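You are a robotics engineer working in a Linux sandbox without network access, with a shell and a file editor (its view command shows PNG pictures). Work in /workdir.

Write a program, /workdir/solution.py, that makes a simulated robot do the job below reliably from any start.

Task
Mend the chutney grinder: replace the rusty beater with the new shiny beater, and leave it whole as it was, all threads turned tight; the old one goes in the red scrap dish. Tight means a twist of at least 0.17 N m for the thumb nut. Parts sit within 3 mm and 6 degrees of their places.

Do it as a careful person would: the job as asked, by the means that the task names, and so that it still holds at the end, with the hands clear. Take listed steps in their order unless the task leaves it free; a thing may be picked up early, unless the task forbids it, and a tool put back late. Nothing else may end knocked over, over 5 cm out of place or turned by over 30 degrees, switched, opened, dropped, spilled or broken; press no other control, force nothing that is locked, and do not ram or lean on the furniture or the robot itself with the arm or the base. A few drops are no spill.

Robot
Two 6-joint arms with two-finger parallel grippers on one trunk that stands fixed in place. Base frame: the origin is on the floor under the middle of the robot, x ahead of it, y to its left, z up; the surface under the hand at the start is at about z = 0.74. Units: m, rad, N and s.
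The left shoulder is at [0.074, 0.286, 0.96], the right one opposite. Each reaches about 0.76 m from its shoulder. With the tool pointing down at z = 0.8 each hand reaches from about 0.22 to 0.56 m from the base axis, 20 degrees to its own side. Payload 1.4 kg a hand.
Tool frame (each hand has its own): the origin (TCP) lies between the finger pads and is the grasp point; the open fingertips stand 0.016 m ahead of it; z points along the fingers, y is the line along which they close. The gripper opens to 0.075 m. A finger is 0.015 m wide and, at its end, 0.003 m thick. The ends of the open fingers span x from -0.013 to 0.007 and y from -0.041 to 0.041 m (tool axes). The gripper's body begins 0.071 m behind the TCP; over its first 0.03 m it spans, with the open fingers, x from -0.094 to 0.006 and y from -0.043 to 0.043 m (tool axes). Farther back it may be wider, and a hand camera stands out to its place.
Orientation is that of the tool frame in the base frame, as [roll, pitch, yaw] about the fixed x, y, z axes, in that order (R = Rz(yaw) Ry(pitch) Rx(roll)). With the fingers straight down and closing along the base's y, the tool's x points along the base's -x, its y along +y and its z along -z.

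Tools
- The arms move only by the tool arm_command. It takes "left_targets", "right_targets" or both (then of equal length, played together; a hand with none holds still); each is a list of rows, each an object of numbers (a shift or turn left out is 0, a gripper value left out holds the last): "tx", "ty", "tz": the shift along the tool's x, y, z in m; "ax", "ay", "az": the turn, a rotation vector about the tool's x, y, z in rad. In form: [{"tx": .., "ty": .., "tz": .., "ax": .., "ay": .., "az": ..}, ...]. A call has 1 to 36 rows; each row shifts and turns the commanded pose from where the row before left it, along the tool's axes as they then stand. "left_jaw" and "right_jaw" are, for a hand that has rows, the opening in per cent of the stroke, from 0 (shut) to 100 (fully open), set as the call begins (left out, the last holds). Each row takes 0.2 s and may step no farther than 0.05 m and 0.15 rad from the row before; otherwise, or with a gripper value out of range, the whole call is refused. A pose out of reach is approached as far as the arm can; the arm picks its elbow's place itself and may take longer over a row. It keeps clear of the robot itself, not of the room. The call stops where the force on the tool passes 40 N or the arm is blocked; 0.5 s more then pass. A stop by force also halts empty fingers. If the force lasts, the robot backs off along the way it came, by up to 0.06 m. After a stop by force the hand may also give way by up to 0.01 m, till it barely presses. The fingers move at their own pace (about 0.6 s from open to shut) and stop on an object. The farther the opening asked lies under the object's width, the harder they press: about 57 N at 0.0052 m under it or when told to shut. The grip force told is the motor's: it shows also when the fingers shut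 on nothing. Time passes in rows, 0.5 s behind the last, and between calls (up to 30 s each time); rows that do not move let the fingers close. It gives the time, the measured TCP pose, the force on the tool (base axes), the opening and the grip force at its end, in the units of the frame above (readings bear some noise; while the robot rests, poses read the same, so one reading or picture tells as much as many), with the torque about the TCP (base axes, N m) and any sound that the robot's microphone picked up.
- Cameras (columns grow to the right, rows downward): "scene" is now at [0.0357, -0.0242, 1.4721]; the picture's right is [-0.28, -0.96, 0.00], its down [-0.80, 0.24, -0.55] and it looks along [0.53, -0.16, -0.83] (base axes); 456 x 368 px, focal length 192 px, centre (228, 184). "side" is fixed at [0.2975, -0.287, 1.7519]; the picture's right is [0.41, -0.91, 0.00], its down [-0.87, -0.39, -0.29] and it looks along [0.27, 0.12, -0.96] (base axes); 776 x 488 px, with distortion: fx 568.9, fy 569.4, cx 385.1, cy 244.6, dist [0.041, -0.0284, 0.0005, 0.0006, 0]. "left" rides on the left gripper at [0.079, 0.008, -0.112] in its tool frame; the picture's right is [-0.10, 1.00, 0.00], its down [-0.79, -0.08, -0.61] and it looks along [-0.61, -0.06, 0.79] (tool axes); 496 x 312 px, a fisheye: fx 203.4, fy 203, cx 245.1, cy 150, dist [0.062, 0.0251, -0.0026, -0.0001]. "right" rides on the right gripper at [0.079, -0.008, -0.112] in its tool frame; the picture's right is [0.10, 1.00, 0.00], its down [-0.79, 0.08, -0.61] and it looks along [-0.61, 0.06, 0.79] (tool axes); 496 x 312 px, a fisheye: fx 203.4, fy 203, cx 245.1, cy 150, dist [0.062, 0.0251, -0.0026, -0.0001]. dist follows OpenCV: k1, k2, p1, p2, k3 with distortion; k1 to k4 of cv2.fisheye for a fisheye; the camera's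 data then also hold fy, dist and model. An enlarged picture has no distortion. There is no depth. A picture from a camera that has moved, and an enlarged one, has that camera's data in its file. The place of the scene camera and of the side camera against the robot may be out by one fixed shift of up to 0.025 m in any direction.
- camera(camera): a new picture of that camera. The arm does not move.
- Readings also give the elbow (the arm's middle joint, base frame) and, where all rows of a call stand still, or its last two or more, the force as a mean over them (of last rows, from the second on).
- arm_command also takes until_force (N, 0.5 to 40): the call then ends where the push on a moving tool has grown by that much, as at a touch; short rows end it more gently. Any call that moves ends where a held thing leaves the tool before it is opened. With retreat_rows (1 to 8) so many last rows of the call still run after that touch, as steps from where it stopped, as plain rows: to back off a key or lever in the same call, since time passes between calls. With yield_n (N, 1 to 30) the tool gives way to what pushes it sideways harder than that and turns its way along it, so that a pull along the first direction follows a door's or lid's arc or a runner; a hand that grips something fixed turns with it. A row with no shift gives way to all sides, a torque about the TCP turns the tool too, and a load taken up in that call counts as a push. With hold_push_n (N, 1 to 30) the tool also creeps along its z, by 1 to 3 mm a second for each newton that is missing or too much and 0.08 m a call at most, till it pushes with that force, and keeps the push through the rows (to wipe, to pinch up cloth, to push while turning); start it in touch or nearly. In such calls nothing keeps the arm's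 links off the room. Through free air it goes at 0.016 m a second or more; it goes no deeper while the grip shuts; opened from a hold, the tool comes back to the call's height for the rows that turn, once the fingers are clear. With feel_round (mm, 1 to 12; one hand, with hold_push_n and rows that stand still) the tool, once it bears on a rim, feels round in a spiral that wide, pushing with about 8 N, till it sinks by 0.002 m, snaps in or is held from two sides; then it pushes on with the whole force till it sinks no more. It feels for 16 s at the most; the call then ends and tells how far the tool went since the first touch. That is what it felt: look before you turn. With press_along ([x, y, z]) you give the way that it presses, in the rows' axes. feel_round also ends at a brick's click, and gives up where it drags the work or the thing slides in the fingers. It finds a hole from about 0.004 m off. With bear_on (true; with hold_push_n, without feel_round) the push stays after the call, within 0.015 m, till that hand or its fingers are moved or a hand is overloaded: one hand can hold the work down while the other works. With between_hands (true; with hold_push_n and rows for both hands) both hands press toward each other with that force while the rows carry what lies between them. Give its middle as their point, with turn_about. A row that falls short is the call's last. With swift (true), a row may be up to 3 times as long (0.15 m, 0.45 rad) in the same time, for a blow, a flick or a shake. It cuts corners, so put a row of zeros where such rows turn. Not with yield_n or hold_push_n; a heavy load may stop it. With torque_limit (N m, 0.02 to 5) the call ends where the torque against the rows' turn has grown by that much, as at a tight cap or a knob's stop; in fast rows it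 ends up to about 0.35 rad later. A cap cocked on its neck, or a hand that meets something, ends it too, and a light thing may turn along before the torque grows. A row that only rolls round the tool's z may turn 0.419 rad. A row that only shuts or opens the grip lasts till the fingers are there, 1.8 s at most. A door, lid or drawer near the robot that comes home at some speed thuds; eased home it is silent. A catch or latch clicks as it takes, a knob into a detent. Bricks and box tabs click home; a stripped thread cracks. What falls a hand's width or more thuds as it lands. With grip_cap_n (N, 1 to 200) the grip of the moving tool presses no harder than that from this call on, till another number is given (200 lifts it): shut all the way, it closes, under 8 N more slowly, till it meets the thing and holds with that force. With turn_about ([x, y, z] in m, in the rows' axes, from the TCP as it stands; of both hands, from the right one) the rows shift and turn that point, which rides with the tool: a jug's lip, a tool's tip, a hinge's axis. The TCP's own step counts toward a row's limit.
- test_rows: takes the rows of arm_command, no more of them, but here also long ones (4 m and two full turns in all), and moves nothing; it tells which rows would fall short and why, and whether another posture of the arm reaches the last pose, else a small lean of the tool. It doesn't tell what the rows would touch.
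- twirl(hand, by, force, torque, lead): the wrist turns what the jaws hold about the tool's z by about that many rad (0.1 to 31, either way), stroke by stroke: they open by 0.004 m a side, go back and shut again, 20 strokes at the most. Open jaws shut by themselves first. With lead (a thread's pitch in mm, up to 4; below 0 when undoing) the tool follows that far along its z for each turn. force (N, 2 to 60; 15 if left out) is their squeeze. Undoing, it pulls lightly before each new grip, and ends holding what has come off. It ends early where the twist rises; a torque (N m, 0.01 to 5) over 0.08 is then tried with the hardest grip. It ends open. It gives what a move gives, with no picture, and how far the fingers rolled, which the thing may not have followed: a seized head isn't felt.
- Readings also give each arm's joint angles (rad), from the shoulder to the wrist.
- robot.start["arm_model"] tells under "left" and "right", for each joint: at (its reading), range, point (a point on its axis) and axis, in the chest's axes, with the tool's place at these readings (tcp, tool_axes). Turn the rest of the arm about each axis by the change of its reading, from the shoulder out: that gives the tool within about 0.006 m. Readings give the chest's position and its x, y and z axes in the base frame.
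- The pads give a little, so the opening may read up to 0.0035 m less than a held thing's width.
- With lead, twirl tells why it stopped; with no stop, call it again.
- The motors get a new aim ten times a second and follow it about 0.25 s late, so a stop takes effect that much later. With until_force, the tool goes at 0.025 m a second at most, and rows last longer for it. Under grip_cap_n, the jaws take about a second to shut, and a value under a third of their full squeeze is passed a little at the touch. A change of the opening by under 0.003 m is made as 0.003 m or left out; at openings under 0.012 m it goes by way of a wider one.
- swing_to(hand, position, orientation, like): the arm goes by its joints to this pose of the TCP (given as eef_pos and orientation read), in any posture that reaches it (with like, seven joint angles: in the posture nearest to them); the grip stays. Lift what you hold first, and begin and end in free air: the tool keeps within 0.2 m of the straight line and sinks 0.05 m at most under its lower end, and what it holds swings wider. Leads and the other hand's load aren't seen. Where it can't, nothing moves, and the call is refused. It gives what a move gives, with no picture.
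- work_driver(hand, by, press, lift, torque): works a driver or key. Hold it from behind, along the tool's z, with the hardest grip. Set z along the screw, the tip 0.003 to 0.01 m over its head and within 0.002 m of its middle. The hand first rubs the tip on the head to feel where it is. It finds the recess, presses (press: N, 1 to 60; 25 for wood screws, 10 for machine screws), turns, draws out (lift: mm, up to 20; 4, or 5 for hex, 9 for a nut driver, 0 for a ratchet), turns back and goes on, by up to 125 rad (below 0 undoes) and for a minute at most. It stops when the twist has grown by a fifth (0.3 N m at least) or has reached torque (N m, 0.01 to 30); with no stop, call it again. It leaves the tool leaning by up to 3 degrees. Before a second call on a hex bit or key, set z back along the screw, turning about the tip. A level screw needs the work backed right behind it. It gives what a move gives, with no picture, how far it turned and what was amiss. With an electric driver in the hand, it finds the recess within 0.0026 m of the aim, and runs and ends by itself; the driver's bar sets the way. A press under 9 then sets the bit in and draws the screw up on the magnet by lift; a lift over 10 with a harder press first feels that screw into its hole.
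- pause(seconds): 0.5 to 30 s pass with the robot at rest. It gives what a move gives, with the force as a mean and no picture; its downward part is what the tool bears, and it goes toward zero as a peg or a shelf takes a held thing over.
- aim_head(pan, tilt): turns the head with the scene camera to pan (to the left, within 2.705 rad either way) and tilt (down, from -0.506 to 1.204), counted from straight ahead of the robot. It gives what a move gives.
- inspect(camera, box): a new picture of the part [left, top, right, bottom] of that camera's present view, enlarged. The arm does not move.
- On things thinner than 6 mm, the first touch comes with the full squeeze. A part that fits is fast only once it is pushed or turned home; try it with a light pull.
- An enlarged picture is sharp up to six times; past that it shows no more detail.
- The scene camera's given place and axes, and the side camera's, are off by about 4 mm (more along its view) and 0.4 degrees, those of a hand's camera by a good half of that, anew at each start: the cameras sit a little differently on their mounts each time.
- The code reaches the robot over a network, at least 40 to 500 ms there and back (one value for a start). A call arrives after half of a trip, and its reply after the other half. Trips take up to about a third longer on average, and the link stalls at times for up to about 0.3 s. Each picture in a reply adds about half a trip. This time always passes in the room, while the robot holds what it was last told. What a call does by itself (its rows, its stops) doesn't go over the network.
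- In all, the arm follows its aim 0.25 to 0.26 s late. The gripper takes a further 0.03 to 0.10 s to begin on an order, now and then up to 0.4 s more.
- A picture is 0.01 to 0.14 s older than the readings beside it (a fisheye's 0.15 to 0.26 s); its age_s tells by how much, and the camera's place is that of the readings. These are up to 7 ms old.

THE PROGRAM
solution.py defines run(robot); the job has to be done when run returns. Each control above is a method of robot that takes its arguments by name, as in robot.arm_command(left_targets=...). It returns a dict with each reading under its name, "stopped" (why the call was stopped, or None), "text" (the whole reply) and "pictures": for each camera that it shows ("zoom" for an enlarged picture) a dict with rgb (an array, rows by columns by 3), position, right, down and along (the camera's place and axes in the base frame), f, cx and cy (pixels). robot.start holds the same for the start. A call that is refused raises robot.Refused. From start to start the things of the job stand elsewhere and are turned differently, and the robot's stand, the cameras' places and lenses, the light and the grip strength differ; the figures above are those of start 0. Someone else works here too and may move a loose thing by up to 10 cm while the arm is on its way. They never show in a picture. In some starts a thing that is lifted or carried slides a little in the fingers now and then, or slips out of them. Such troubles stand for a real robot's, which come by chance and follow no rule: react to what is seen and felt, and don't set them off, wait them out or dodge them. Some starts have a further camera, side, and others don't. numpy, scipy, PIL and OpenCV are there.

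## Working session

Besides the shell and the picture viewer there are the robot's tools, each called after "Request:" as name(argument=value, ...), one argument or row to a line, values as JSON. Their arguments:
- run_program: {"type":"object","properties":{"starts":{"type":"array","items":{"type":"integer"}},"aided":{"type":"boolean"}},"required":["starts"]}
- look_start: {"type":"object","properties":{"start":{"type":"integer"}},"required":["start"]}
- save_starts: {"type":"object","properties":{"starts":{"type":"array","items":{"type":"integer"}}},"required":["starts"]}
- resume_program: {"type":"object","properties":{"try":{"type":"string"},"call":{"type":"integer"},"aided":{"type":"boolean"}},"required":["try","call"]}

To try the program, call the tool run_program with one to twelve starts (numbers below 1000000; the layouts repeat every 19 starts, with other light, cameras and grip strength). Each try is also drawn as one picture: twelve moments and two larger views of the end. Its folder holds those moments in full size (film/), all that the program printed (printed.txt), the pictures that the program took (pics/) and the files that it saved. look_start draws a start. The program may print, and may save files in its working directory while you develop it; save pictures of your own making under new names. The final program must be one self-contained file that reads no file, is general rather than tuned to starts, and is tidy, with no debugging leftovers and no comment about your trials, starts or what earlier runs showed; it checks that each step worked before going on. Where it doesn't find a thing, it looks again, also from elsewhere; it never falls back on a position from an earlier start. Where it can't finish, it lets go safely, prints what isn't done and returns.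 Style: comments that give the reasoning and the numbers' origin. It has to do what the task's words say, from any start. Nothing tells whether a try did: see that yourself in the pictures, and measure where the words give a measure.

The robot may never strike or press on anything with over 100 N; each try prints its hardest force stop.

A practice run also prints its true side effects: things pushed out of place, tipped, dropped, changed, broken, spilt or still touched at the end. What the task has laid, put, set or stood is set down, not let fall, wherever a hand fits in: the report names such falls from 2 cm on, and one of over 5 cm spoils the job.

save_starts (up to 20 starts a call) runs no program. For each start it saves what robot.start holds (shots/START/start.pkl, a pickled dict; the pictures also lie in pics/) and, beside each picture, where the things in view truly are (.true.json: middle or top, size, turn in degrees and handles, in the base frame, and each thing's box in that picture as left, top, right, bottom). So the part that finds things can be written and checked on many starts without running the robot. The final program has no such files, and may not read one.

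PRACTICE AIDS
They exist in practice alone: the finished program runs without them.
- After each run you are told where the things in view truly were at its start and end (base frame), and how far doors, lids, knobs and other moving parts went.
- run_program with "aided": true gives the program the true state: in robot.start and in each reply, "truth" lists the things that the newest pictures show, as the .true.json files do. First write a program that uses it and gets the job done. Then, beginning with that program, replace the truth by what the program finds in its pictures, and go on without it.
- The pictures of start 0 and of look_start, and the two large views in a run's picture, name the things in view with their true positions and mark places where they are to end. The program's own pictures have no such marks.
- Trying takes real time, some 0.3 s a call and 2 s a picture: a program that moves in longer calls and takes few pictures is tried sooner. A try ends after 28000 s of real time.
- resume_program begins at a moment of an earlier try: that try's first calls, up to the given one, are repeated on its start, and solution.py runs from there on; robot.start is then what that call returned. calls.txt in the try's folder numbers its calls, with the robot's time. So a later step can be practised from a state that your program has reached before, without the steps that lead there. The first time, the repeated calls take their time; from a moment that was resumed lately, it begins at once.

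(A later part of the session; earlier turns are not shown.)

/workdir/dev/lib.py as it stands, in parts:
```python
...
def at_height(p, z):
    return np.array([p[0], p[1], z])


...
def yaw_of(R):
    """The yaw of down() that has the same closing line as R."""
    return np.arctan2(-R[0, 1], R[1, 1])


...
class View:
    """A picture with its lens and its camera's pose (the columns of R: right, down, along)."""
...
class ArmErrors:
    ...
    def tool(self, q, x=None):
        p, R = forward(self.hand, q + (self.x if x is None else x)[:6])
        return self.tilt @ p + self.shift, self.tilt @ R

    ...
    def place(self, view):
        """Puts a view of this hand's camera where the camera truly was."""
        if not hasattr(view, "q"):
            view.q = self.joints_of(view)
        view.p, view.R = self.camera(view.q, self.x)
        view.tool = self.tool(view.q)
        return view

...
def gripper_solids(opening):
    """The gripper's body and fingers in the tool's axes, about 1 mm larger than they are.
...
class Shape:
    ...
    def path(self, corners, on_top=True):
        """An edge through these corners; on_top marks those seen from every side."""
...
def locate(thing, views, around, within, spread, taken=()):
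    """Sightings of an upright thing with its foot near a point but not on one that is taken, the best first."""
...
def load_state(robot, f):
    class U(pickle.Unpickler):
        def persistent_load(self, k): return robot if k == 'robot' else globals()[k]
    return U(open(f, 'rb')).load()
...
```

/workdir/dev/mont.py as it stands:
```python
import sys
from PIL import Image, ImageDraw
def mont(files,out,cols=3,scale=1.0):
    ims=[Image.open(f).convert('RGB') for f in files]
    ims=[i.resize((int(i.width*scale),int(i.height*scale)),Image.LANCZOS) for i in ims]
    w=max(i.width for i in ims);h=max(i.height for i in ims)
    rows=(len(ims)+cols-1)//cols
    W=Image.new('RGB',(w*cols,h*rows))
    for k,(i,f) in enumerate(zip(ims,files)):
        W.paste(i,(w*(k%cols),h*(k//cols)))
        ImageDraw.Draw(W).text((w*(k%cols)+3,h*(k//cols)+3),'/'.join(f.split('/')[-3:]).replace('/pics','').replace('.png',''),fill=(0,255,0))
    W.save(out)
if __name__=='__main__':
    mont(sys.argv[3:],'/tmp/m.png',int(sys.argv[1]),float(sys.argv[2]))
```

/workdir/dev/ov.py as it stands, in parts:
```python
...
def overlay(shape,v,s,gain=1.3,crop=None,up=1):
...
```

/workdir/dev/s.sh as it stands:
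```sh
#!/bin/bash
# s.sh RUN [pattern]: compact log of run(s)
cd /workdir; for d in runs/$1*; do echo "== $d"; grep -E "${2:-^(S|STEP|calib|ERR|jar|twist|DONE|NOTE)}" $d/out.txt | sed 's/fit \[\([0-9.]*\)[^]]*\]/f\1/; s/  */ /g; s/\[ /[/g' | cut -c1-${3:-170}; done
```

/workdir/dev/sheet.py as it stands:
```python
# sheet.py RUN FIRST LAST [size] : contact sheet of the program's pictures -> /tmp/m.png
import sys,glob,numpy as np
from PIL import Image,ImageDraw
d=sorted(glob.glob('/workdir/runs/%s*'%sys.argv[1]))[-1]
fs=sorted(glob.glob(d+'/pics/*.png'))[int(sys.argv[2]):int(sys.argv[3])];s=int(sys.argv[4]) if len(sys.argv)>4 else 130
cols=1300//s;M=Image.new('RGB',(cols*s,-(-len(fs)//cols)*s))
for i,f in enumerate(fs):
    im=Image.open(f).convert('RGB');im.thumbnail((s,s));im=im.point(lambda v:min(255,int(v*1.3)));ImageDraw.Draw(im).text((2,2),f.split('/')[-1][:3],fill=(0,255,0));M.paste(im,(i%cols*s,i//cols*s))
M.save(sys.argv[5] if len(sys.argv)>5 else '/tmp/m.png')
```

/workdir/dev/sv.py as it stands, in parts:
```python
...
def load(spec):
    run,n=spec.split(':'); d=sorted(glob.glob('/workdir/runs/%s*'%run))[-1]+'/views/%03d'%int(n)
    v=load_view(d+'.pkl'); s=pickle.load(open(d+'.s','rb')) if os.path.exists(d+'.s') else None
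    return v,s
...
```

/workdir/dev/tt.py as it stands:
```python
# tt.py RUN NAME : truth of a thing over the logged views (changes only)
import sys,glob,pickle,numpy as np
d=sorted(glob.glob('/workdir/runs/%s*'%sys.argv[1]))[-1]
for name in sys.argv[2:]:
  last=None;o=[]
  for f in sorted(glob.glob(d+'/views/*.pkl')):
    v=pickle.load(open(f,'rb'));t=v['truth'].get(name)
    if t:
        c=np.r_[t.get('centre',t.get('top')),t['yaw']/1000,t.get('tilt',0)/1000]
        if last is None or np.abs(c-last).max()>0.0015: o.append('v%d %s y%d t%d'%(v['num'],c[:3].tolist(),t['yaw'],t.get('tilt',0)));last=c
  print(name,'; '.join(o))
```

```bash
cd /workdir && grep -n -B14 -A22 "NOTE the rusty" runs/045_start30/out.txt | sed 's/  */ /g' | cut -c1-215; python3 dev/tt.py 045_start30 'rusty beater' 'scrap dish'
```

```text
282- . r t523.4 n3 {'jaw': 46.53} [ 0.3552 -0.2651 0.7612] e [-0.4 0.6 0.9] [0. 0.3 0.1] F [0.8 0.1 0.3] T [-0.01 0.02 0. ] w 0.0348 g 0.0 
283- . r t524.8 n3 [ 0.3553 -0.2659 0.7975] e [-0.4 -0.3 -2.8] [0.1 0.1 0. ] F [-0.3 0.7 -2.4] T [ 0. -0.05 -0.05] w 0.0348 g 0.1 
284-STEP 7 put the rusty beater in the scrap dish t524.8 cpu 57
285- . r t525.8 n1 {'swing': 1} [ 0.3554 -0.2656 0.799 ] e [-0.3 0. -1.3] [0.1 0.1 0. ] F [ 0.7 0.4 -2.5] T [ 0.01 -0.03 0. ] w 0.0348 g 0.0 
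286- . r t529.8 n16 {'jaw': 43.87} [ 0.413 -0.0908 0.8546] e [-1.5 -0.3 1.6] [-0.2 0.1 -0.4] F [ 0.3 -1.2 0.7] T [-0.04 0.01 -0.02] w 0.0318 g 0.1 
287- view 47 r
288-S r v47 rusty beater [ 0.4167 -0.0883 0.7904] y135 t0.3 fit [0.56, 0.56, 0.56, 0.56, 0.56, 0.56, 0.56, 0.56, 0.56, 0.38, 0.31, 0.28, 0.24] dguess [0.1 0.2 0.6] dtrue [-0.3 -0.3 0.4] y-0 t0
289- . r t531.8 n1 [ 0.4133 -0.0914 0.8304] e [-1.3 -1. 1.8] [-0.1 0.1 -0.5] F [-0.1 0.1 2.2] T [-0.07 0.01 0. ] w 0.0318 g 0.1 
290- . r t533.4 n4 [ 0.4134 -0.0914 0.8148] e [-1.2 -1. 1.2] [-0.2 0.1 -0.5] F [-0.6 -0.5 1.5] T [-0.04 0.01 -0.01] w 0.0318 g 0.0 
291- . r t534.5 n2 [ 0.4132 -0.0914 0.8124] e [-1.4 -1. -1.2] [-0.2 0.3 -0.5] F [-3.1 -1.2 0.3] T [-0.04 0.05 0.01] w 0.0318 g 0.0 
292- . r t535.7 n2 [ 0.4146 -0.0897 0.8128] e [ 0. 0.7 -0.8] [-0.2 0.1 -0.4] F [-3.5 -1.2 0.6] T [-0.02 -0.02 -0.04] w 0.0318 g 0.1 
293- . r t536.9 n2 [ 0.4147 -0.0897 0.8128] e [ 0.1 0.7 -0.8] [-0.2 0.1 -0.4] F [-3.2 -1. 0.8] T [-0.01 0.03 -0.02] w 0.0318 g 0.1 
294- . r t538.4 n3 {'jaw': 0.0} [ 0.416 -0.09 0.8134] e [ 1.4 0.4 -0.2] [-0.1 0. -0.1] F [-3.2 -1.4 0. ] T [ 0. -0.03 -0.01] w 0.0166 g 53.4 
295- . r t540.8 n8 [ 0.4168 -0.0949 0.8553] e [ 2.2 -4.5 -6.1] [-2.2 0.2 0.1] F [ 0.8 -1.3 -10.8] T [-0.09 -0.22 -0.01] w 0.007 g 53.3 
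296:NOTE the rusty beater slipped out of the fingers
297- . r t542.4 n3 {'jaw': 43.87} [ 0.4161 -0.0908 0.859 ] e [ 1.5 -0.4 -2.5] [-0.6 0.4 0.3] F [ 1.1 0.2 -3.6] T [-0.04 -0.03 0. ] w 0.0329 g 0.0 
298- . r t543.8 n3 [ 0.4173 -0.0878 0.9013] e [ 2.7 2.6 -0.2] [-0.1 -0.1 0. ] F [ 0.4 -0.7 -2.1] T [ 0.01 -0.05 -0.01] w 0.0329 g 0.0 
299- . r t544.8 n1 {'swing': 1} [ 0.4138 -0.0908 0.9004] e [-0.8 -0.4 -1.1] [-0.3 0.2 -0.1] F [4. 1.4 0.5] T [-0.06 0. 0. ] w 0.0329 g 0.1 
300- . r t547.4 n9 [ 0.417 -0.0808 0.8709] e [-0.5 0.4 0.6] [ 0.1 -0.1 0.3] F [-0.6 -0.3 0.1] T [ 0.01 -0.03 0. ] w 0.0329 g 0.0 
301- view 48 r
302-S r v48 rusty beater [ 0.4124 -0.0898 0.7913] y135 t0.2 fit [0.67, 0.67, 0.67, 0.67, 0.67, 0.67, 0.67, 0.44, 0.43, 0.41, 0.34, 0.33, 0.31] dguess [-4.3 -1.5 1.5] dtrue [-2.6 0.2 1.3] y0 t0
303- . r t549.4 n1 {'swing': 1} [ 0.417 -0.0808 0.8708] e [-0.5 0.4 0.5] [ 0.1 -0.1 0.3] F [0.6 0. 0. ] T [0.02 0.01 0.02] w 0.0329 g 0.1 
304- . r t552.0 n9 {'jaw': 43.87} [ 0.4105 -0.0937 0.8521] e [ 0.2 -1.8 -0.8] [-0.3 0.4 -0.1] F [ 2.9 1.9 -0.6] T [-0.03 -0.02 -0.04] w 0.0329 g 0.0 
305- view 49 r
306-S r v49 rusty beater [ 0.4145 -0.0905 0.7905] y135 t0.1 fit [0.55, 0.55, 0.55, 0.55, 0.55, 0.55, 0.55, 0.55, 0.55, 0.41, 0.32, 0.31, 0.27] dguess [ 2.2 -0.7 0.8] dtrue [-0.5 -0.5 0.5] y0 t0
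307- . r t554.0 n1 [ 0.4129 -0.0938 0.8301] e [ 0.4 -1.3 1.3] [-0.1 0.1 -0.2] F [-1.5 -1.2 1.2] T [-0.04 0.04 -0.03] w 0.0329 g 0.0 
308- . r t555.6 n4 [ 0.4142 -0.0933 0.8161] e [ 1.7 -0.8 2.4] [-0.2 0.2 -0.2] F [ 0.1 -0.3 1.9] T [-0.03 0.04 -0.03] w 0.0329 g 0.2 
309- . r t556.7 n2 [ 0.412 -0.0934 0.8136] e [-0.5 -0.9 -0.1] [-0.2 0.2 -0.1] F [0.7 0.1 0.8] T [0. 0.05 0.02] w 0.0329 g 0.0 
310- . r t557.9 n2 [ 0.4119 -0.0927 0.8132] e [-0.6 -0.2 -0.5] [-0.2 0.2 -0. ] F [-3. -0.8 1. ] T [-0.03 -0.02 0. ] w 0.0329 g 0.1 
311- . r t559.5 n3 {'jaw': 0.0} [ 0.4119 -0.0923 0.8127] e [-0.5 0.2 -1. ] [0.1 0.2 0. ] F [1.5 0.7 2.3] T [-0.04 0.05 0.01] w 0.0166 g 53.1 
312- . r t561.9 n8 [ 0.4115 -0.0915 0.8582] e [-1. 1. -3.2] [0.1 0.2 0.1] F [ 2. -0.1 -2.3] T [ 0.01 -0.06 -0.01] w 0.0166 g 53.5 
313- . r t562.9 n1 {'swing': 1} [ 0.4123 -0.0925 0.8594] e [-0.1 0. -2.1] [ 0.1 0.2 -0.1] F [-0.2 0.1 -3.4] T [ 0.04 -0.08 -0.05] w 0.0166 g 53.0 
314- . r t567.1 n17 [ 0.53 -0.3747 0.9404] e [ 1.2 3.2 -0. ] [ 0. -0.2 0.3] F [-5. 0.5 -1.5] T [-0.01 0. 0.03] w 0.0166 g 53.2 
315- view 50 r
316-S r v50 scrap dish [ 0.598 -0.3945 0.7419] y83 t0.2 fit [0.95, 0.95, 0.95, 0.95, 0.83, 0.83, 0.79, 0.76, 0.69, 0.58, 0.57, 0.56, 0.55] dguess [-4.2 2.3 1.9] dtrue [-2. -1.5 1.9] y-1 t0
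317- . r t568.8 n1 {'swing': 1} [ 0.5287 -0.3768 0.9394] e [-0.1 1.1 -1. ] [0.1 0. 0.1] F [ 3.4 -0.4 0.1] T [0.01 0.01 0.02] w 0.0166 g 53.3 
318- . r t572.2 n13 [ 0.5927 -0.3947 0.7898] e [-1.7 -0.5 -1.5] [-0. 0.4 -0.2] F [-4.7 1. 0.3] T [-0.02 0.03 -0.04] w 0.0166 g 52.6 
rusty beater v1 [0.492, 0.076, 0.799] y-54 t0; v30 [0.467, 0.02, 0.799] y-82 t0; v32 [0.414, -0.092, 0.799] y134 t0; v40 [0.416, -0.09, 0.799] y135 t0; v42 [0.418, -0.088, 0.799] y135 t0; v48 [0.415, -0.09, 0.799] y135 t0; v50 [0.539, -0.375, 0.925] y80 t7; v51 [0.599, -0.392, 0.773] y85 t0; v53 [0.601, -0.393, 0.753] y85 t0
scrap dish v1 [0.6, -0.393, 0.744] y-96 t0; v53 [0.602, -0.393, 0.744] y-96 t0
```

```bash
cd /workdir && dev/s.sh 045_start22 '^(S. jar|S . v[0-9]* jar|jar|STEP [234]|STEP 13)' 130; dev/s.sh 045_start23 '^(S|NOTE)' 120 | sed -n '/STEP 5/,/STEP 11/p'
```

```text
== runs/045_start22
STEP 2 bring the jar between the hands t147.4 cpu 40
jar move left False 0 0.25 [0.4879 0.0929 0. ] -1.2520735142119688 -> [0.462 0.0319 0. ] -1.4778921715298987
S l v29 jar [0.4911 0.0957 0.741 ] y-72 t0.1 f0.82 dguess [3.1 2.8 1. ] dtrue [-3.8 1.8 1.5] y-0 t0
S l v30 jar [0.459 0.0335 0.741 ] y-85 t0.2 f0.8 dguess [-1.1 -0.2 1. ] dtrue [-4. 0.6 1.5] y-0 t0
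jar move right False 3.141592653589793 0.5 [0.459 0.0335 0. ] -1.484008040838109 -> [0.41 -0.09 0. ] -3.961897402027128
S r v31 jar [0.4575 0.0364 0.7421] y-84 t0.4 f0.72 dguess [-1.5 2.9 1.1] dtrue [-5.5 3.5 2.6] y1 t0
S r v32 jar [0.4127 -0.0893 0.7417] y134 t0.3 f0.73 dguess [1. 1.2 1.7] dtrue [-0.3 0.2 2.2] y0 t0
STEP 3 hold the jar t212.6 cpu 49
S l v33 jar [0.41 -0.0898 0.7414] y134 t0.5 f0.76 dguess [-2.7 -0.4 -0.3] dtrue [-3. -0.2 1.9] y-0 t0
S r v34 jar [0.4099 -0.0884 0.7412] y135 t0.4 f0.74 dguess [-0.1 1.4 -0.2] dtrue [-3. 1.2 1.7] y1 t0
STEP 4 take off the lid t242.8 cpu 53
S r v72 jar [0.4133 -0.085 0.7419] y137 t0.4 f0.76 dguess [-0.4 0. 0.7] dtrue [-2.2 1. 1.4] y1 t0
STEP 13 put the jar back t1034.7 cpu 67
jar move right False 3.141592653589793 0.0 [0.4133 -0.085 0. ] -3.8978439427805713 -> [0.4133 -0.085 0. ] -1.6988636574903895
S r v73 jar [0.413 -0.0856 0.7415] y137 t0.6 f0.75 dguess [-0.4 -0.6 -0.4] dtrue [-2.6 0.4 2. ] y1 t0
S r v74 jar [0.4156 -0.0867 0.7418] y-99 t0.8 f0.79 dguess [0.9 -2.4 1.8] dtrue [-2.4 0.7 2.3] y1 t0
jar move left False 0 0.5 [0.4156 -0.0867 0. ] -1.727060497410863 -> [0.4911 0.0957 0. ] -1.259067600432353
S l v75 jar [0.4135 -0.0873 0.7421] y-100 t0.2 f0.67 dguess [-2.1 -0.7 0.3] dtrue [-4.5 0. 2.6] y-0 t0
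S l v76 jar [0.4875 0.0936 0.7413] y-73 t0.6 f0.77 dguess [-0.7 -0.6 1.3] dtrue [-1.8 1.6 1.8] y-0 t0
STEP 5 take off the thumb nut t233.5 cpu 55
S r v38 thumb nut [0.4104 -0.0835 0.8189] y-3 t0.1 f0.76 dguess [0.8 1.5 1.2] dtrue [-0.6 1.5 0.9] y45 t0
S r v39 thumb nut [0.4116 -0.0843 0.8209] y-1 t0.3 f0.63 dguess [1.2 -0.8 -0.1] dtrue [0.6 1.7 0.9] y-17 t0
S r v40 thumb nut [0.4117 -0.0844 0.8225] y1 t0.3 f0.62 dguess [0.1 -0.1 -0.4] dtrue [-0.3 0.6 0.5] y-79 t0
S r v41 thumb nut [0.4123 -0.0836 0.8249] y3 t0.2 f0.64 dguess [0.6 0.8 0.2] dtrue [0.3 1.4 0.9] y36 t0
S r v42 thumb nut* [0.3138 -0.2647 0.7694] y83 t0.9 f0.64 dguess [-0.4 1.3 -0.4] dtrue [-0.2 0.3 -0.6] y88 t1
S r v43 tray [0.4011 -0.3346 0.7416] y-0 t0.0 f0.87 dguess [2.5 1.2 1.6] dtrue [3.1 -1.6 1.6] y90 t0
STEP 6 take off the collar t436.9 cpu 56
S r v44 collar [0.4121 -0.083 0.8086] y-1 t0.2 f0.69 dguess [-0.2 0.5 1. ] dtrue [-0.9 1. 0.6] y46 t0
S r v45 collar* [0.3612 -0.2646 0.7686] y-2 t0.8 f0.67 dguess [2.4 1.3 -1.4] dtrue [2.2 1.4 -1.4] y48 t0
S r v46 tray [0.4013 -0.3335 0.742 ] y-0 t0.0 f0.86 dguess [2.6 2.3 2. ] dtrue [3.3 -0.5 2. ] y90 t0
STEP 7 put the rusty beater in the scrap dish t459.3 cpu 57
S r v47 rusty beater [0.412 -0.0832 0.791 ] y133 t0.1 f0.51 dguess [-0. -0.1 1.3] dtrue [-1. 0.8 1. ] y-0 t0
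S r v48 scrap dish [0.7213 -0.2802 0.7398] y40 t0.4 f0.83 dguess [8. 0.8 -0.2] dtrue [7.3 1.8 -0.2] y0 t0
S r v49 rusty beater* [0.7192 -0.2793 0.7702] y92 t23.3 f0.69 dguess [1.5 0.9 -1.2] dtrue [4.2 -0.3 5.2] y-0 t23
S r v50 scrap dish [0.7222 -0.2822 0.7422] y40 t0.5 f0.77 dguess [0.9 -2. 2.4] dtrue [8.2 -0.2 2.2] y-0 t0
S r v51 rusty beater [0.7278 -0.2796 0.7488] y92 t0.2 f0.58 dguess [2.1 -0.8 4.8] dtrue [2.8 -1.6 4.8] y-0 t0
STEP 8 fit the shiny beater t487.8 cpu 59
NOTE openjar v52 L131.7 J132.6 T133.0 [0.412 -0.0832 0.7417]
S r v53 shiny beater [0.4395 -0.2743 0.7438] y93 t0.2 f0.76 dguess [0.3 0.3 -0.2] dtrue [1.5 0.7 -0.2] y0 t0
S r v54 stud [0.4121 -0.0828 0.7903] y-1 t0.3 f0.75 dguess [0. 0.4 0.7] dtrue 
S r v55 shiny beater* [0.3991 -0.0692 0.8644] y135 t0.5 f0.7 dguess [0.2 0.8 -0.2] dtrue [-0.9 1.8 -0.6] y-0 t0
NOTE room 1.0978516568434475 0.004420508727917271
STEP 9 fit the collar t523.6 cpu 60
S r v56 collar [0.3565 -0.2653 0.7428] y-0 t0.0 f0.81 dguess [-0.9 0.1 -1.2] dtrue [1.5 0.7 -1.2] y50 t0
S r v57 shiny beater [0.414 -0.0838 0.7893] y135 t0.3 f0.64 dguess [1.9 -1. -1. ] dtrue [1. 0.2 -0.7] y0 t0
S r v58 collar* [0.4024 -0.0665 0.8648] y-0 t1.1 f0.62 dguess [-0.3 0.3 0.1] dtrue [0.4 0.5 -0.2] y49 t1
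NOTE room 0.9288529556573323 0.006717205159274659
S r v59 shiny beater [0.4129 -0.0823 0.7907] y135 t0.3 f0.63 dguess [-1.1 1.6 1.4] dtrue [-0.1 1.7 0.7] y0 t0
S r v60 collar* [0.4061 -0.068 0.8617] y-0 t0.1 f0.61 dguess [0.6 -0.5 -0.1] dtrue [0.1 2. -0.3] y49 t2
NOTE room 0.9301251297061872 0.006610697925646346
STEP 10 screw on the thumb nut t561.6 cpu 62
S r v61 thumb nut [0.3142 -0.265 0.7441] y-4 t0.3 f0.72 dguess [0.2 -1.3 0.1] dtrue [0.2 0. 0.1] y1 t0
S r v62 collar [0.4119 -0.0842 0.8069] y-0 t0.3 f0.65 dguess [-1. -2. -1.4] dtrue [-1.1 0.8 -1.1] y49 t0
S r v63 thumb nut* [0.3955 -0.0766 0.8642] y63 t1.4 f0.68 dguess [-0.3 0.9 -1.3] dtrue [-1.5 -0.6 -0.8] y2 t1
NOTE room 0.2714635007267605 0.009246097722361915
S r v64 thumb nut [0.409 -0.0851 0.826 ] y-5 t0.5 f0.61 dguess [-2.9 -0.8 1.8] dtrue [-2. 0.9 1. ] y86 t0
S r v65 thumb nut [0.4091 -0.0856 0.8241] y4 t0.5 f0.62 dguess [0.1 -0.5 0.1] dtrue [-1.9 0.4 1.1] y-24 t0
S r v66 thumb nut [0.4092 -0.0857 0.8224] y-0 t0.4 f0.57 dguess [0. -0.1 0.5] dtrue [-1.8 0.3 1.4] y32 t0
S r v67 thumb nut [0.4093 -0.0858 0.8196] y-2 t0.6 f0.6 dguess [0.2 -0.1 -0.7] dtrue [-1.7 0.2 0.6] y-90 t0
STEP 11 tighten the thumb nut t762.9 cpu 63
```

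```bash
cd /workdir && python3 dev/sheet.py 044_start22 32 44 320; sed -n 90,175p runs/044_start22/calls.txt | awk '{printf "%s:%s%s ", $1,$2,substr($4,1,2)}'
```

```text
90:174.5ar 91:174.8in 92:178.2sw 93:180.4ar 94:180.7in 95:184.0ar 96:185.8ar 97:186.9ar 98:188.1ar 99:189.7ar 100:191.9ar 101:193.5ar 102:194.8ar 103:195.8ar 104:196.1in 105:199.8sw 106:204.3ar 107:205.3sw 108:210.1ar 109:210.4in 110:213.8sw 111:218.4ar 112:219.4sw 113:224.0ar 114:224.3in 115:228.0sw 116:232.6ar 117:233.6sw 118:238.2ar 119:238.4in 120:241.8sw 121:246.5ar 122:247.4sw 123:252.0ar 124:252.3in 125:255.9sw 126:260.5ar 127:261.4sw 128:266.0ar 129:266.3in 130:269.4ar 131:271.2ar 132:272.4ar 133:273.9ar 134:281.3ar 135:283.0ar 136:284.4ar 137:285.4ar 138:285.6in 139:288.8sw 140:292.6ar 141:293.6sw 142:298.4ar 143:298.7in 144:302.0sw 145:305.4ar 146:307.8ar 147:309.4ar 148:310.4sw 149:314.2ar 150:314.4in 151:317.7sw 152:318.9ar 153:319.2in 154:322.3ar 155:323.9ar 156:325.1ar 157:326.2ar 158:327.4ar 159:329.0ar 160:330.3ar 161:331.4ar 162:332.6ar 163:333.8ar 164:334.9ar 165:336.1ar 166:338.1ar 167:339.4sw 168:344.6ar 169:344.8in 170:345.4ca 171:346.7sw 172:347.8ar 173:349.8ar 174:351.4ar 175:352.8ar 
```

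View /tmp/m.png

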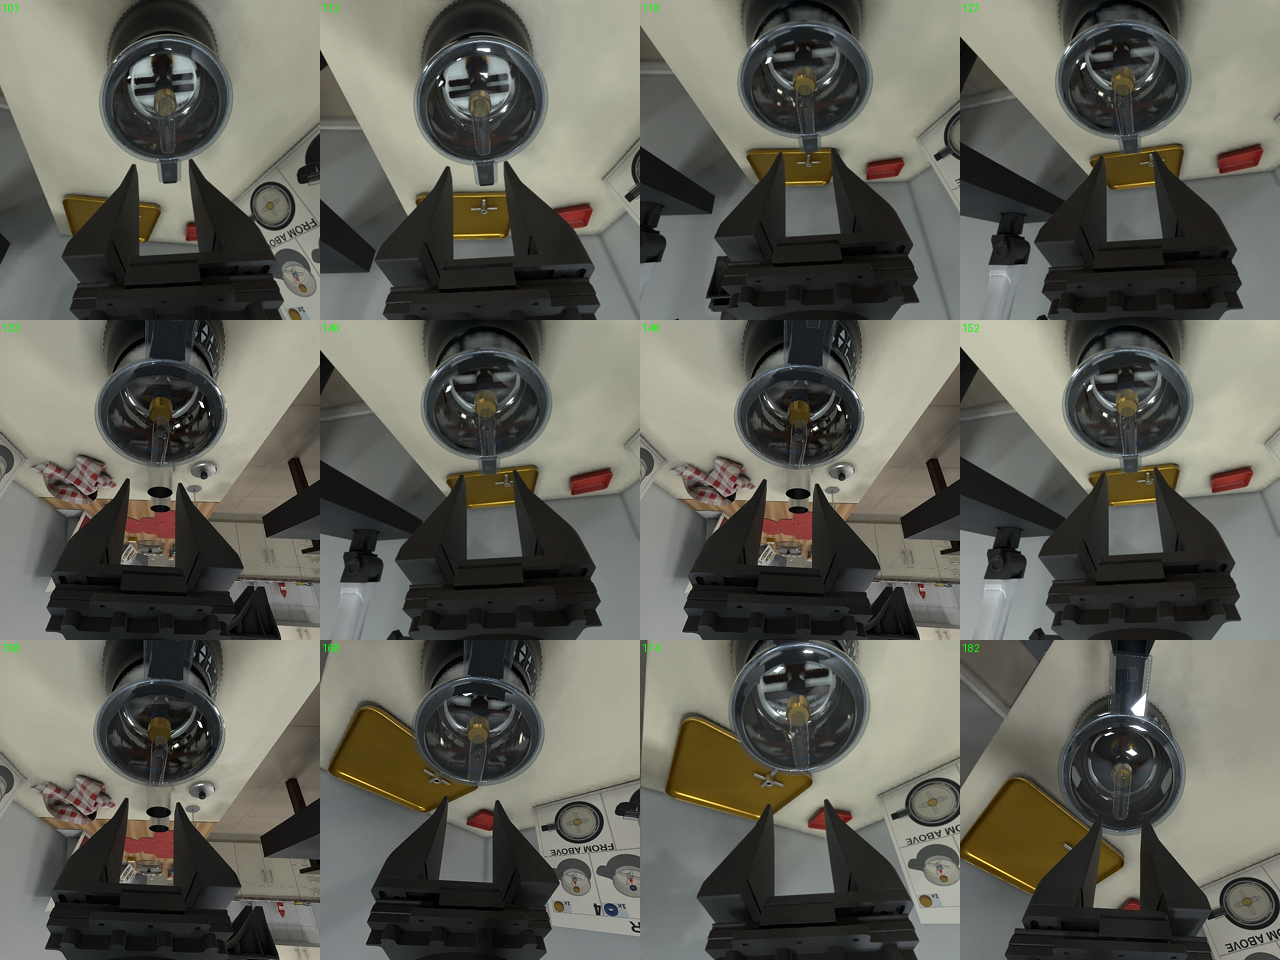

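```bash
cd /workdir && cat > dev/rp.py <<'E'
# replay of a final-form run's pictures with the calibration of a dev run of the same start
import sys,json,glob; sys.path.insert(0,'/workdir/dev')
from ov import *
def pic(run,num,job,width=0.04):
    f=glob.glob('/workdir/runs/%s/pics/%03d_*.png'%(run,num))[0]
    d=json.load(open(f[:-3]+'json'));d['rgb']=np.array(Image.open(f).convert('RGB'))
    return d,f
def placed(d,hand,width=0.04):
    v=hand.errors.place(View(d));v.covers=gripper_solids(width);return v
E
cat > /tmp/a.py <<'E'
exec(open('/workdir/dev/rp.py').read())
_,_,job=load_state(None,'runs/045_start22/state_02.pkl');fs=[]
jar=job.bench.jar
for n,h in ((101,'l'),(111,'l'),(116,'l'),(127,'l'),(132,'r'),(140,'l'),(146,'r'),(152,'l'),(158,'r')):
    d,f=pic('044_start22',n,job);v=placed(d,job.left if h=='l' else job.right)
    around=at_height(v.tool[0],0.74)
    S=locate(jar,[v],around,0.03,[0.004,0.004,0.003,0.004,0.004,0.1]);s=S[0]
    print(n,h,s.p,'%.1f'%np.degrees(s.yaw),'hand %.1f'%np.degrees(yaw_of(v.tool[1])),[(round(np.degrees(x.yaw)),round(x.fit,2),round(x.evidence)) for x in S[::3]])
    if n in (132,140,146,158): fs.append(overlay(jar.shape,v,s))
mont(fs,'/tmp/m.png',4,0.65)
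E
python3 /tmp/a.py
```

```text
101 l [0.4908 0.0946 0.7411] -72.2 hand -71.3 [(-72, np.float64(0.81), 299), (-72, np.float64(0.81), 299), (-92, np.float64(0.7), 224), (-72, np.float64(0.55), 146), (-75, np.float64(0.45), 88)]Traceback (most recent call last):
  File "/tmp/a.py", line 5, in <module>
    d,f=pic('044_start22',n,job);v=placed(d,job.left if h=='l' else job.right)
        ~~~^^^^^^^^^^^^^^^^^^^^^
  File "<string>", line 5, in pic
IndexError: list index out of range
```

View /tmp/m.png

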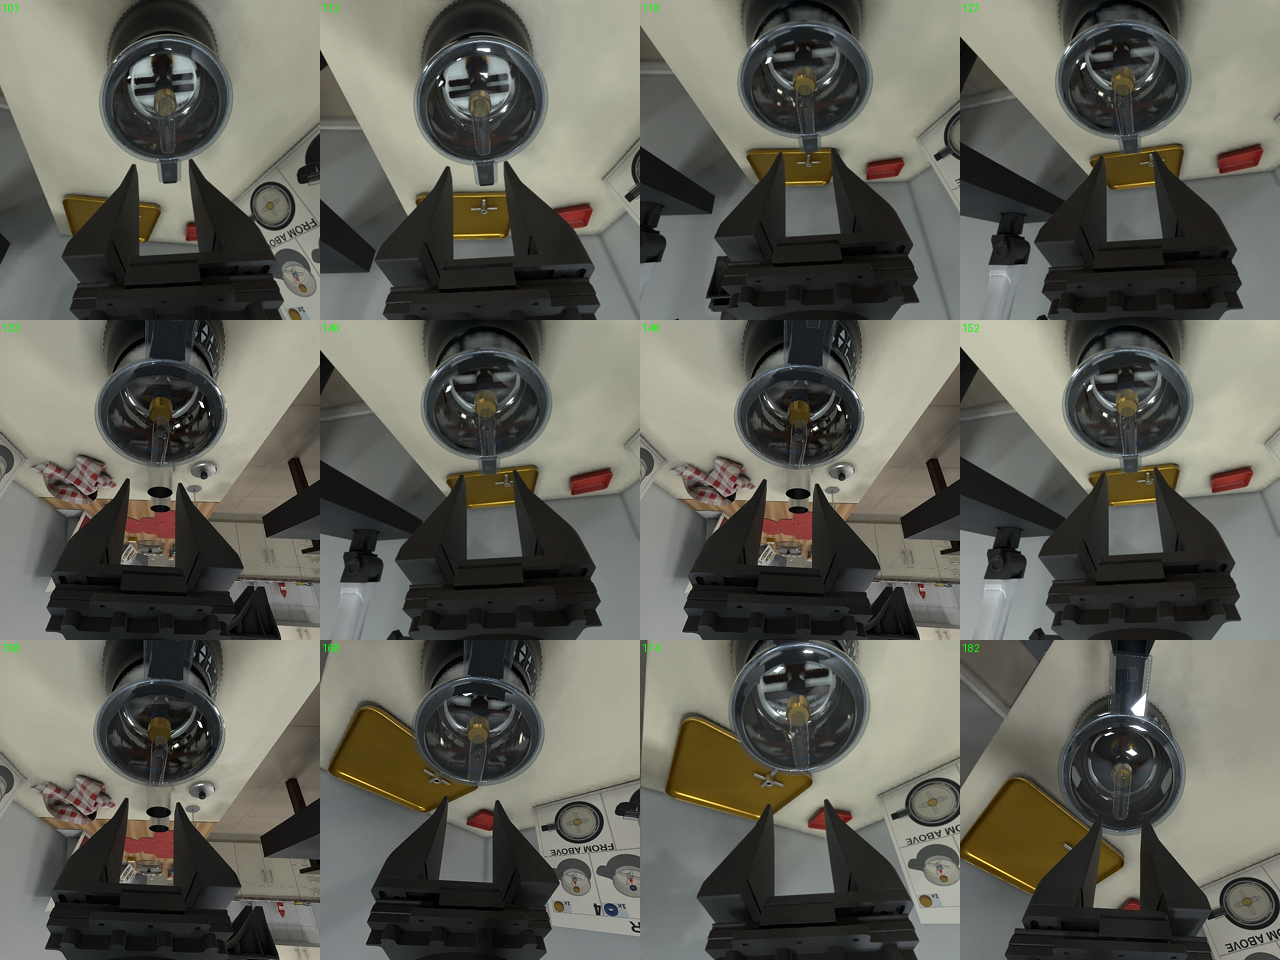

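```bash
cd /workdir && ls runs/044_start22/pics/*.png | sed -n 33,44p | xargs -n1 basename | tr '\n' ' '; sed -i "s/for n,h in ((101.*/for n,h in zip([int(os.path.basename(f)[:3]) for f in sorted(glob.glob('runs\/044_start22\/pics\/*.png'))[32:41]],'llllrlrlr'):/; s/if n in (132,140,146,158)/if n>130 and len(fs)<4/; s/round(x.fit,2)/float(round(x.fit,2))/" /tmp/a.py; python3 /tmp/a.py
```

```text
101_zoom.png 112_zoom.png 116_zoom.png 127_zoom.png 133_zoom.png 140_zoom.png 146_zoom.png 152_zoom.png 158_zoom.png 168_zoom.png 174_zoom.png 182_zoom.png 101 l [0.4908 0.0946 0.7411] -72.2 hand -71.3 [(-72, 0.81, 299), (-72, 0.81, 299), (-92, 0.7, 224), (-72, 0.55, 146), (-75, 0.45, 88)]
112 l [0.465  0.0381 0.7413] -84.1 hand -84.6 [(-84, 0.8, 290), (-84, 0.8, 290), (-99, 0.68, 223), (-84, 0.52, 131), (-84, 0.44, 86)]
116 l [0.4664 0.0384 0.7419] -83.9 hand -83.7 [(-84, 0.71, 225), (-84, 0.7, 219), (-66, 0.58, 157), (-83, 0.48, 98), (-88, 0.45, 83)]
127 l [0.4668 0.0383 0.741 ] -95.2 hand -95.6 [(-95, 0.72, 233), (-95, 0.71, 226), (-110, 0.62, 179), (-96, 0.48, 103), (-93, 0.41, 65)]
133 r [0.4645 0.0403 0.742 ] 86.5 hand 84.3 [(86, 0.64, 191), (86, 0.64, 190), (111, 0.58, 159), (88, 0.46, 93), (89, 0.41, 63)]
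140 l [0.4658 0.0361 0.7411] -95.5 hand -93.2 [(-96, 0.7, 224), (-96, 0.69, 216), (108, 0.65, 174), (-94, 0.48, 101), (-92, 0.43, 76)]
146 r [0.4644 0.0403 0.7419] 86.3 hand 84.0 [(86, 0.64, 195), (86, 0.64, 193), (111, 0.59, 163), (88, 0.46, 91), (85, 0.38, 49)]
152 l [0.466  0.0365 0.7413] -95.5 hand -93.3 [(-96, 0.7, 224), (-96, 0.69, 218), (-83, 0.61, 173), (-97, 0.47, 98), (-92, 0.41, 63)]
158 r [0.4648 0.0402 0.7421] -94.2 hand 84.2 [(-94, 0.71, 204), (-94, 0.71, 202), (110, 0.58, 158), (-96, 0.49, 98), (-94, 0.43, 66)]
```

```bash
cd /workdir && cat > /tmp/a.py <<'E'
exec(open('/workdir/dev/rp.py').read())
_,_,job=load_state(None,'runs/045_start26/state_03.pkl');fs=[]
jar=job.bench.jar
F=sorted(glob.glob('runs/044_start26/pics/*.png'))
for f,h in zip(F[32:37]+F[-3:],'rrlrrrrr'):
    n=int(os.path.basename(f)[:3]);d,f=pic('044_start26',n,job);v=placed(d,job.left if h=='l' else job.right,0.03)
    around=at_height(v.tool[0],0.74)
    S=locate(jar,[v],around,0.03,[0.004,0.004,0.003,0.004,0.004,0.1]);s=S[0]
    print(n,h,s.p,'%.1f'%np.degrees(s.yaw),'hand %.1f'%np.degrees(yaw_of(v.tool[1])),[(round(np.degrees(x.yaw)),float(round(x.fit,2)),round(x.evidence)) for x in S[::3]])
    fs.append(overlay(jar.shape,v,s))
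mont(fs[3:6],'/tmp/m.png',3,0.85)
E
python3 /tmp/a.py
```

```text
97 r [0.4265 0.0799 0.7418] -80.4 hand 98.0 [(-80, 0.7, 195), (-80, 0.7, 195), (128, 0.59, 163), (-82, 0.5, 100), (-79, 0.41, 57)]
110 r [ 0.4126 -0.0886  0.7423] 134.2 hand -47.0 [(134, 0.71, 199), (134, 0.7, 194), (-155, 0.55, 149), (135, 0.44, 70), (135, 0.43, 65)]
116 l [ 0.414  -0.0984  0.7423] 134.2 hand -47.7 [(134, 0.72, 194), (135, 0.7, 184), (-151, 0.55, 147), (136, 0.47, 78), (135, 0.44, 66)]
124 r [ 0.4101 -0.0868  0.7411] 134.2 hand -45.6 [(134, 0.8, 249), (134, 0.8, 248), (133, 0.49, 97), (-148, 0.45, 87), (135, 0.42, 61)]
128 r [ 0.4104 -0.0867  0.7412] 134.4 hand -40.2 [(134, 0.74, 233), (134, 0.74, 232), (-154, 0.63, 184), (133, 0.45, 82), (135, 0.42, 66)]
466 r [ 0.4147 -0.0824  0.7418] 136.8 hand -38.5 [(137, 0.74, 232), (137, 0.74, 232), (136, 0.48, 98), (136, 0.44, 76), (138, 0.4, 57)]
474 r [ 0.4166 -0.0834  0.7416] 140.1 hand -43.2 [(140, 0.74, 211), (140, 0.73, 210), (-159, 0.6, 173), (143, 0.48, 90), (138, 0.43, 66)]
485 r [0.4274 0.0771 0.7418] -80.4 hand 99.2 [(-80, 0.72, 195), (108, 0.62, 178), (133, 0.6, 170), (-83, 0.5, 92), (-81, 0.39, 45)]
```

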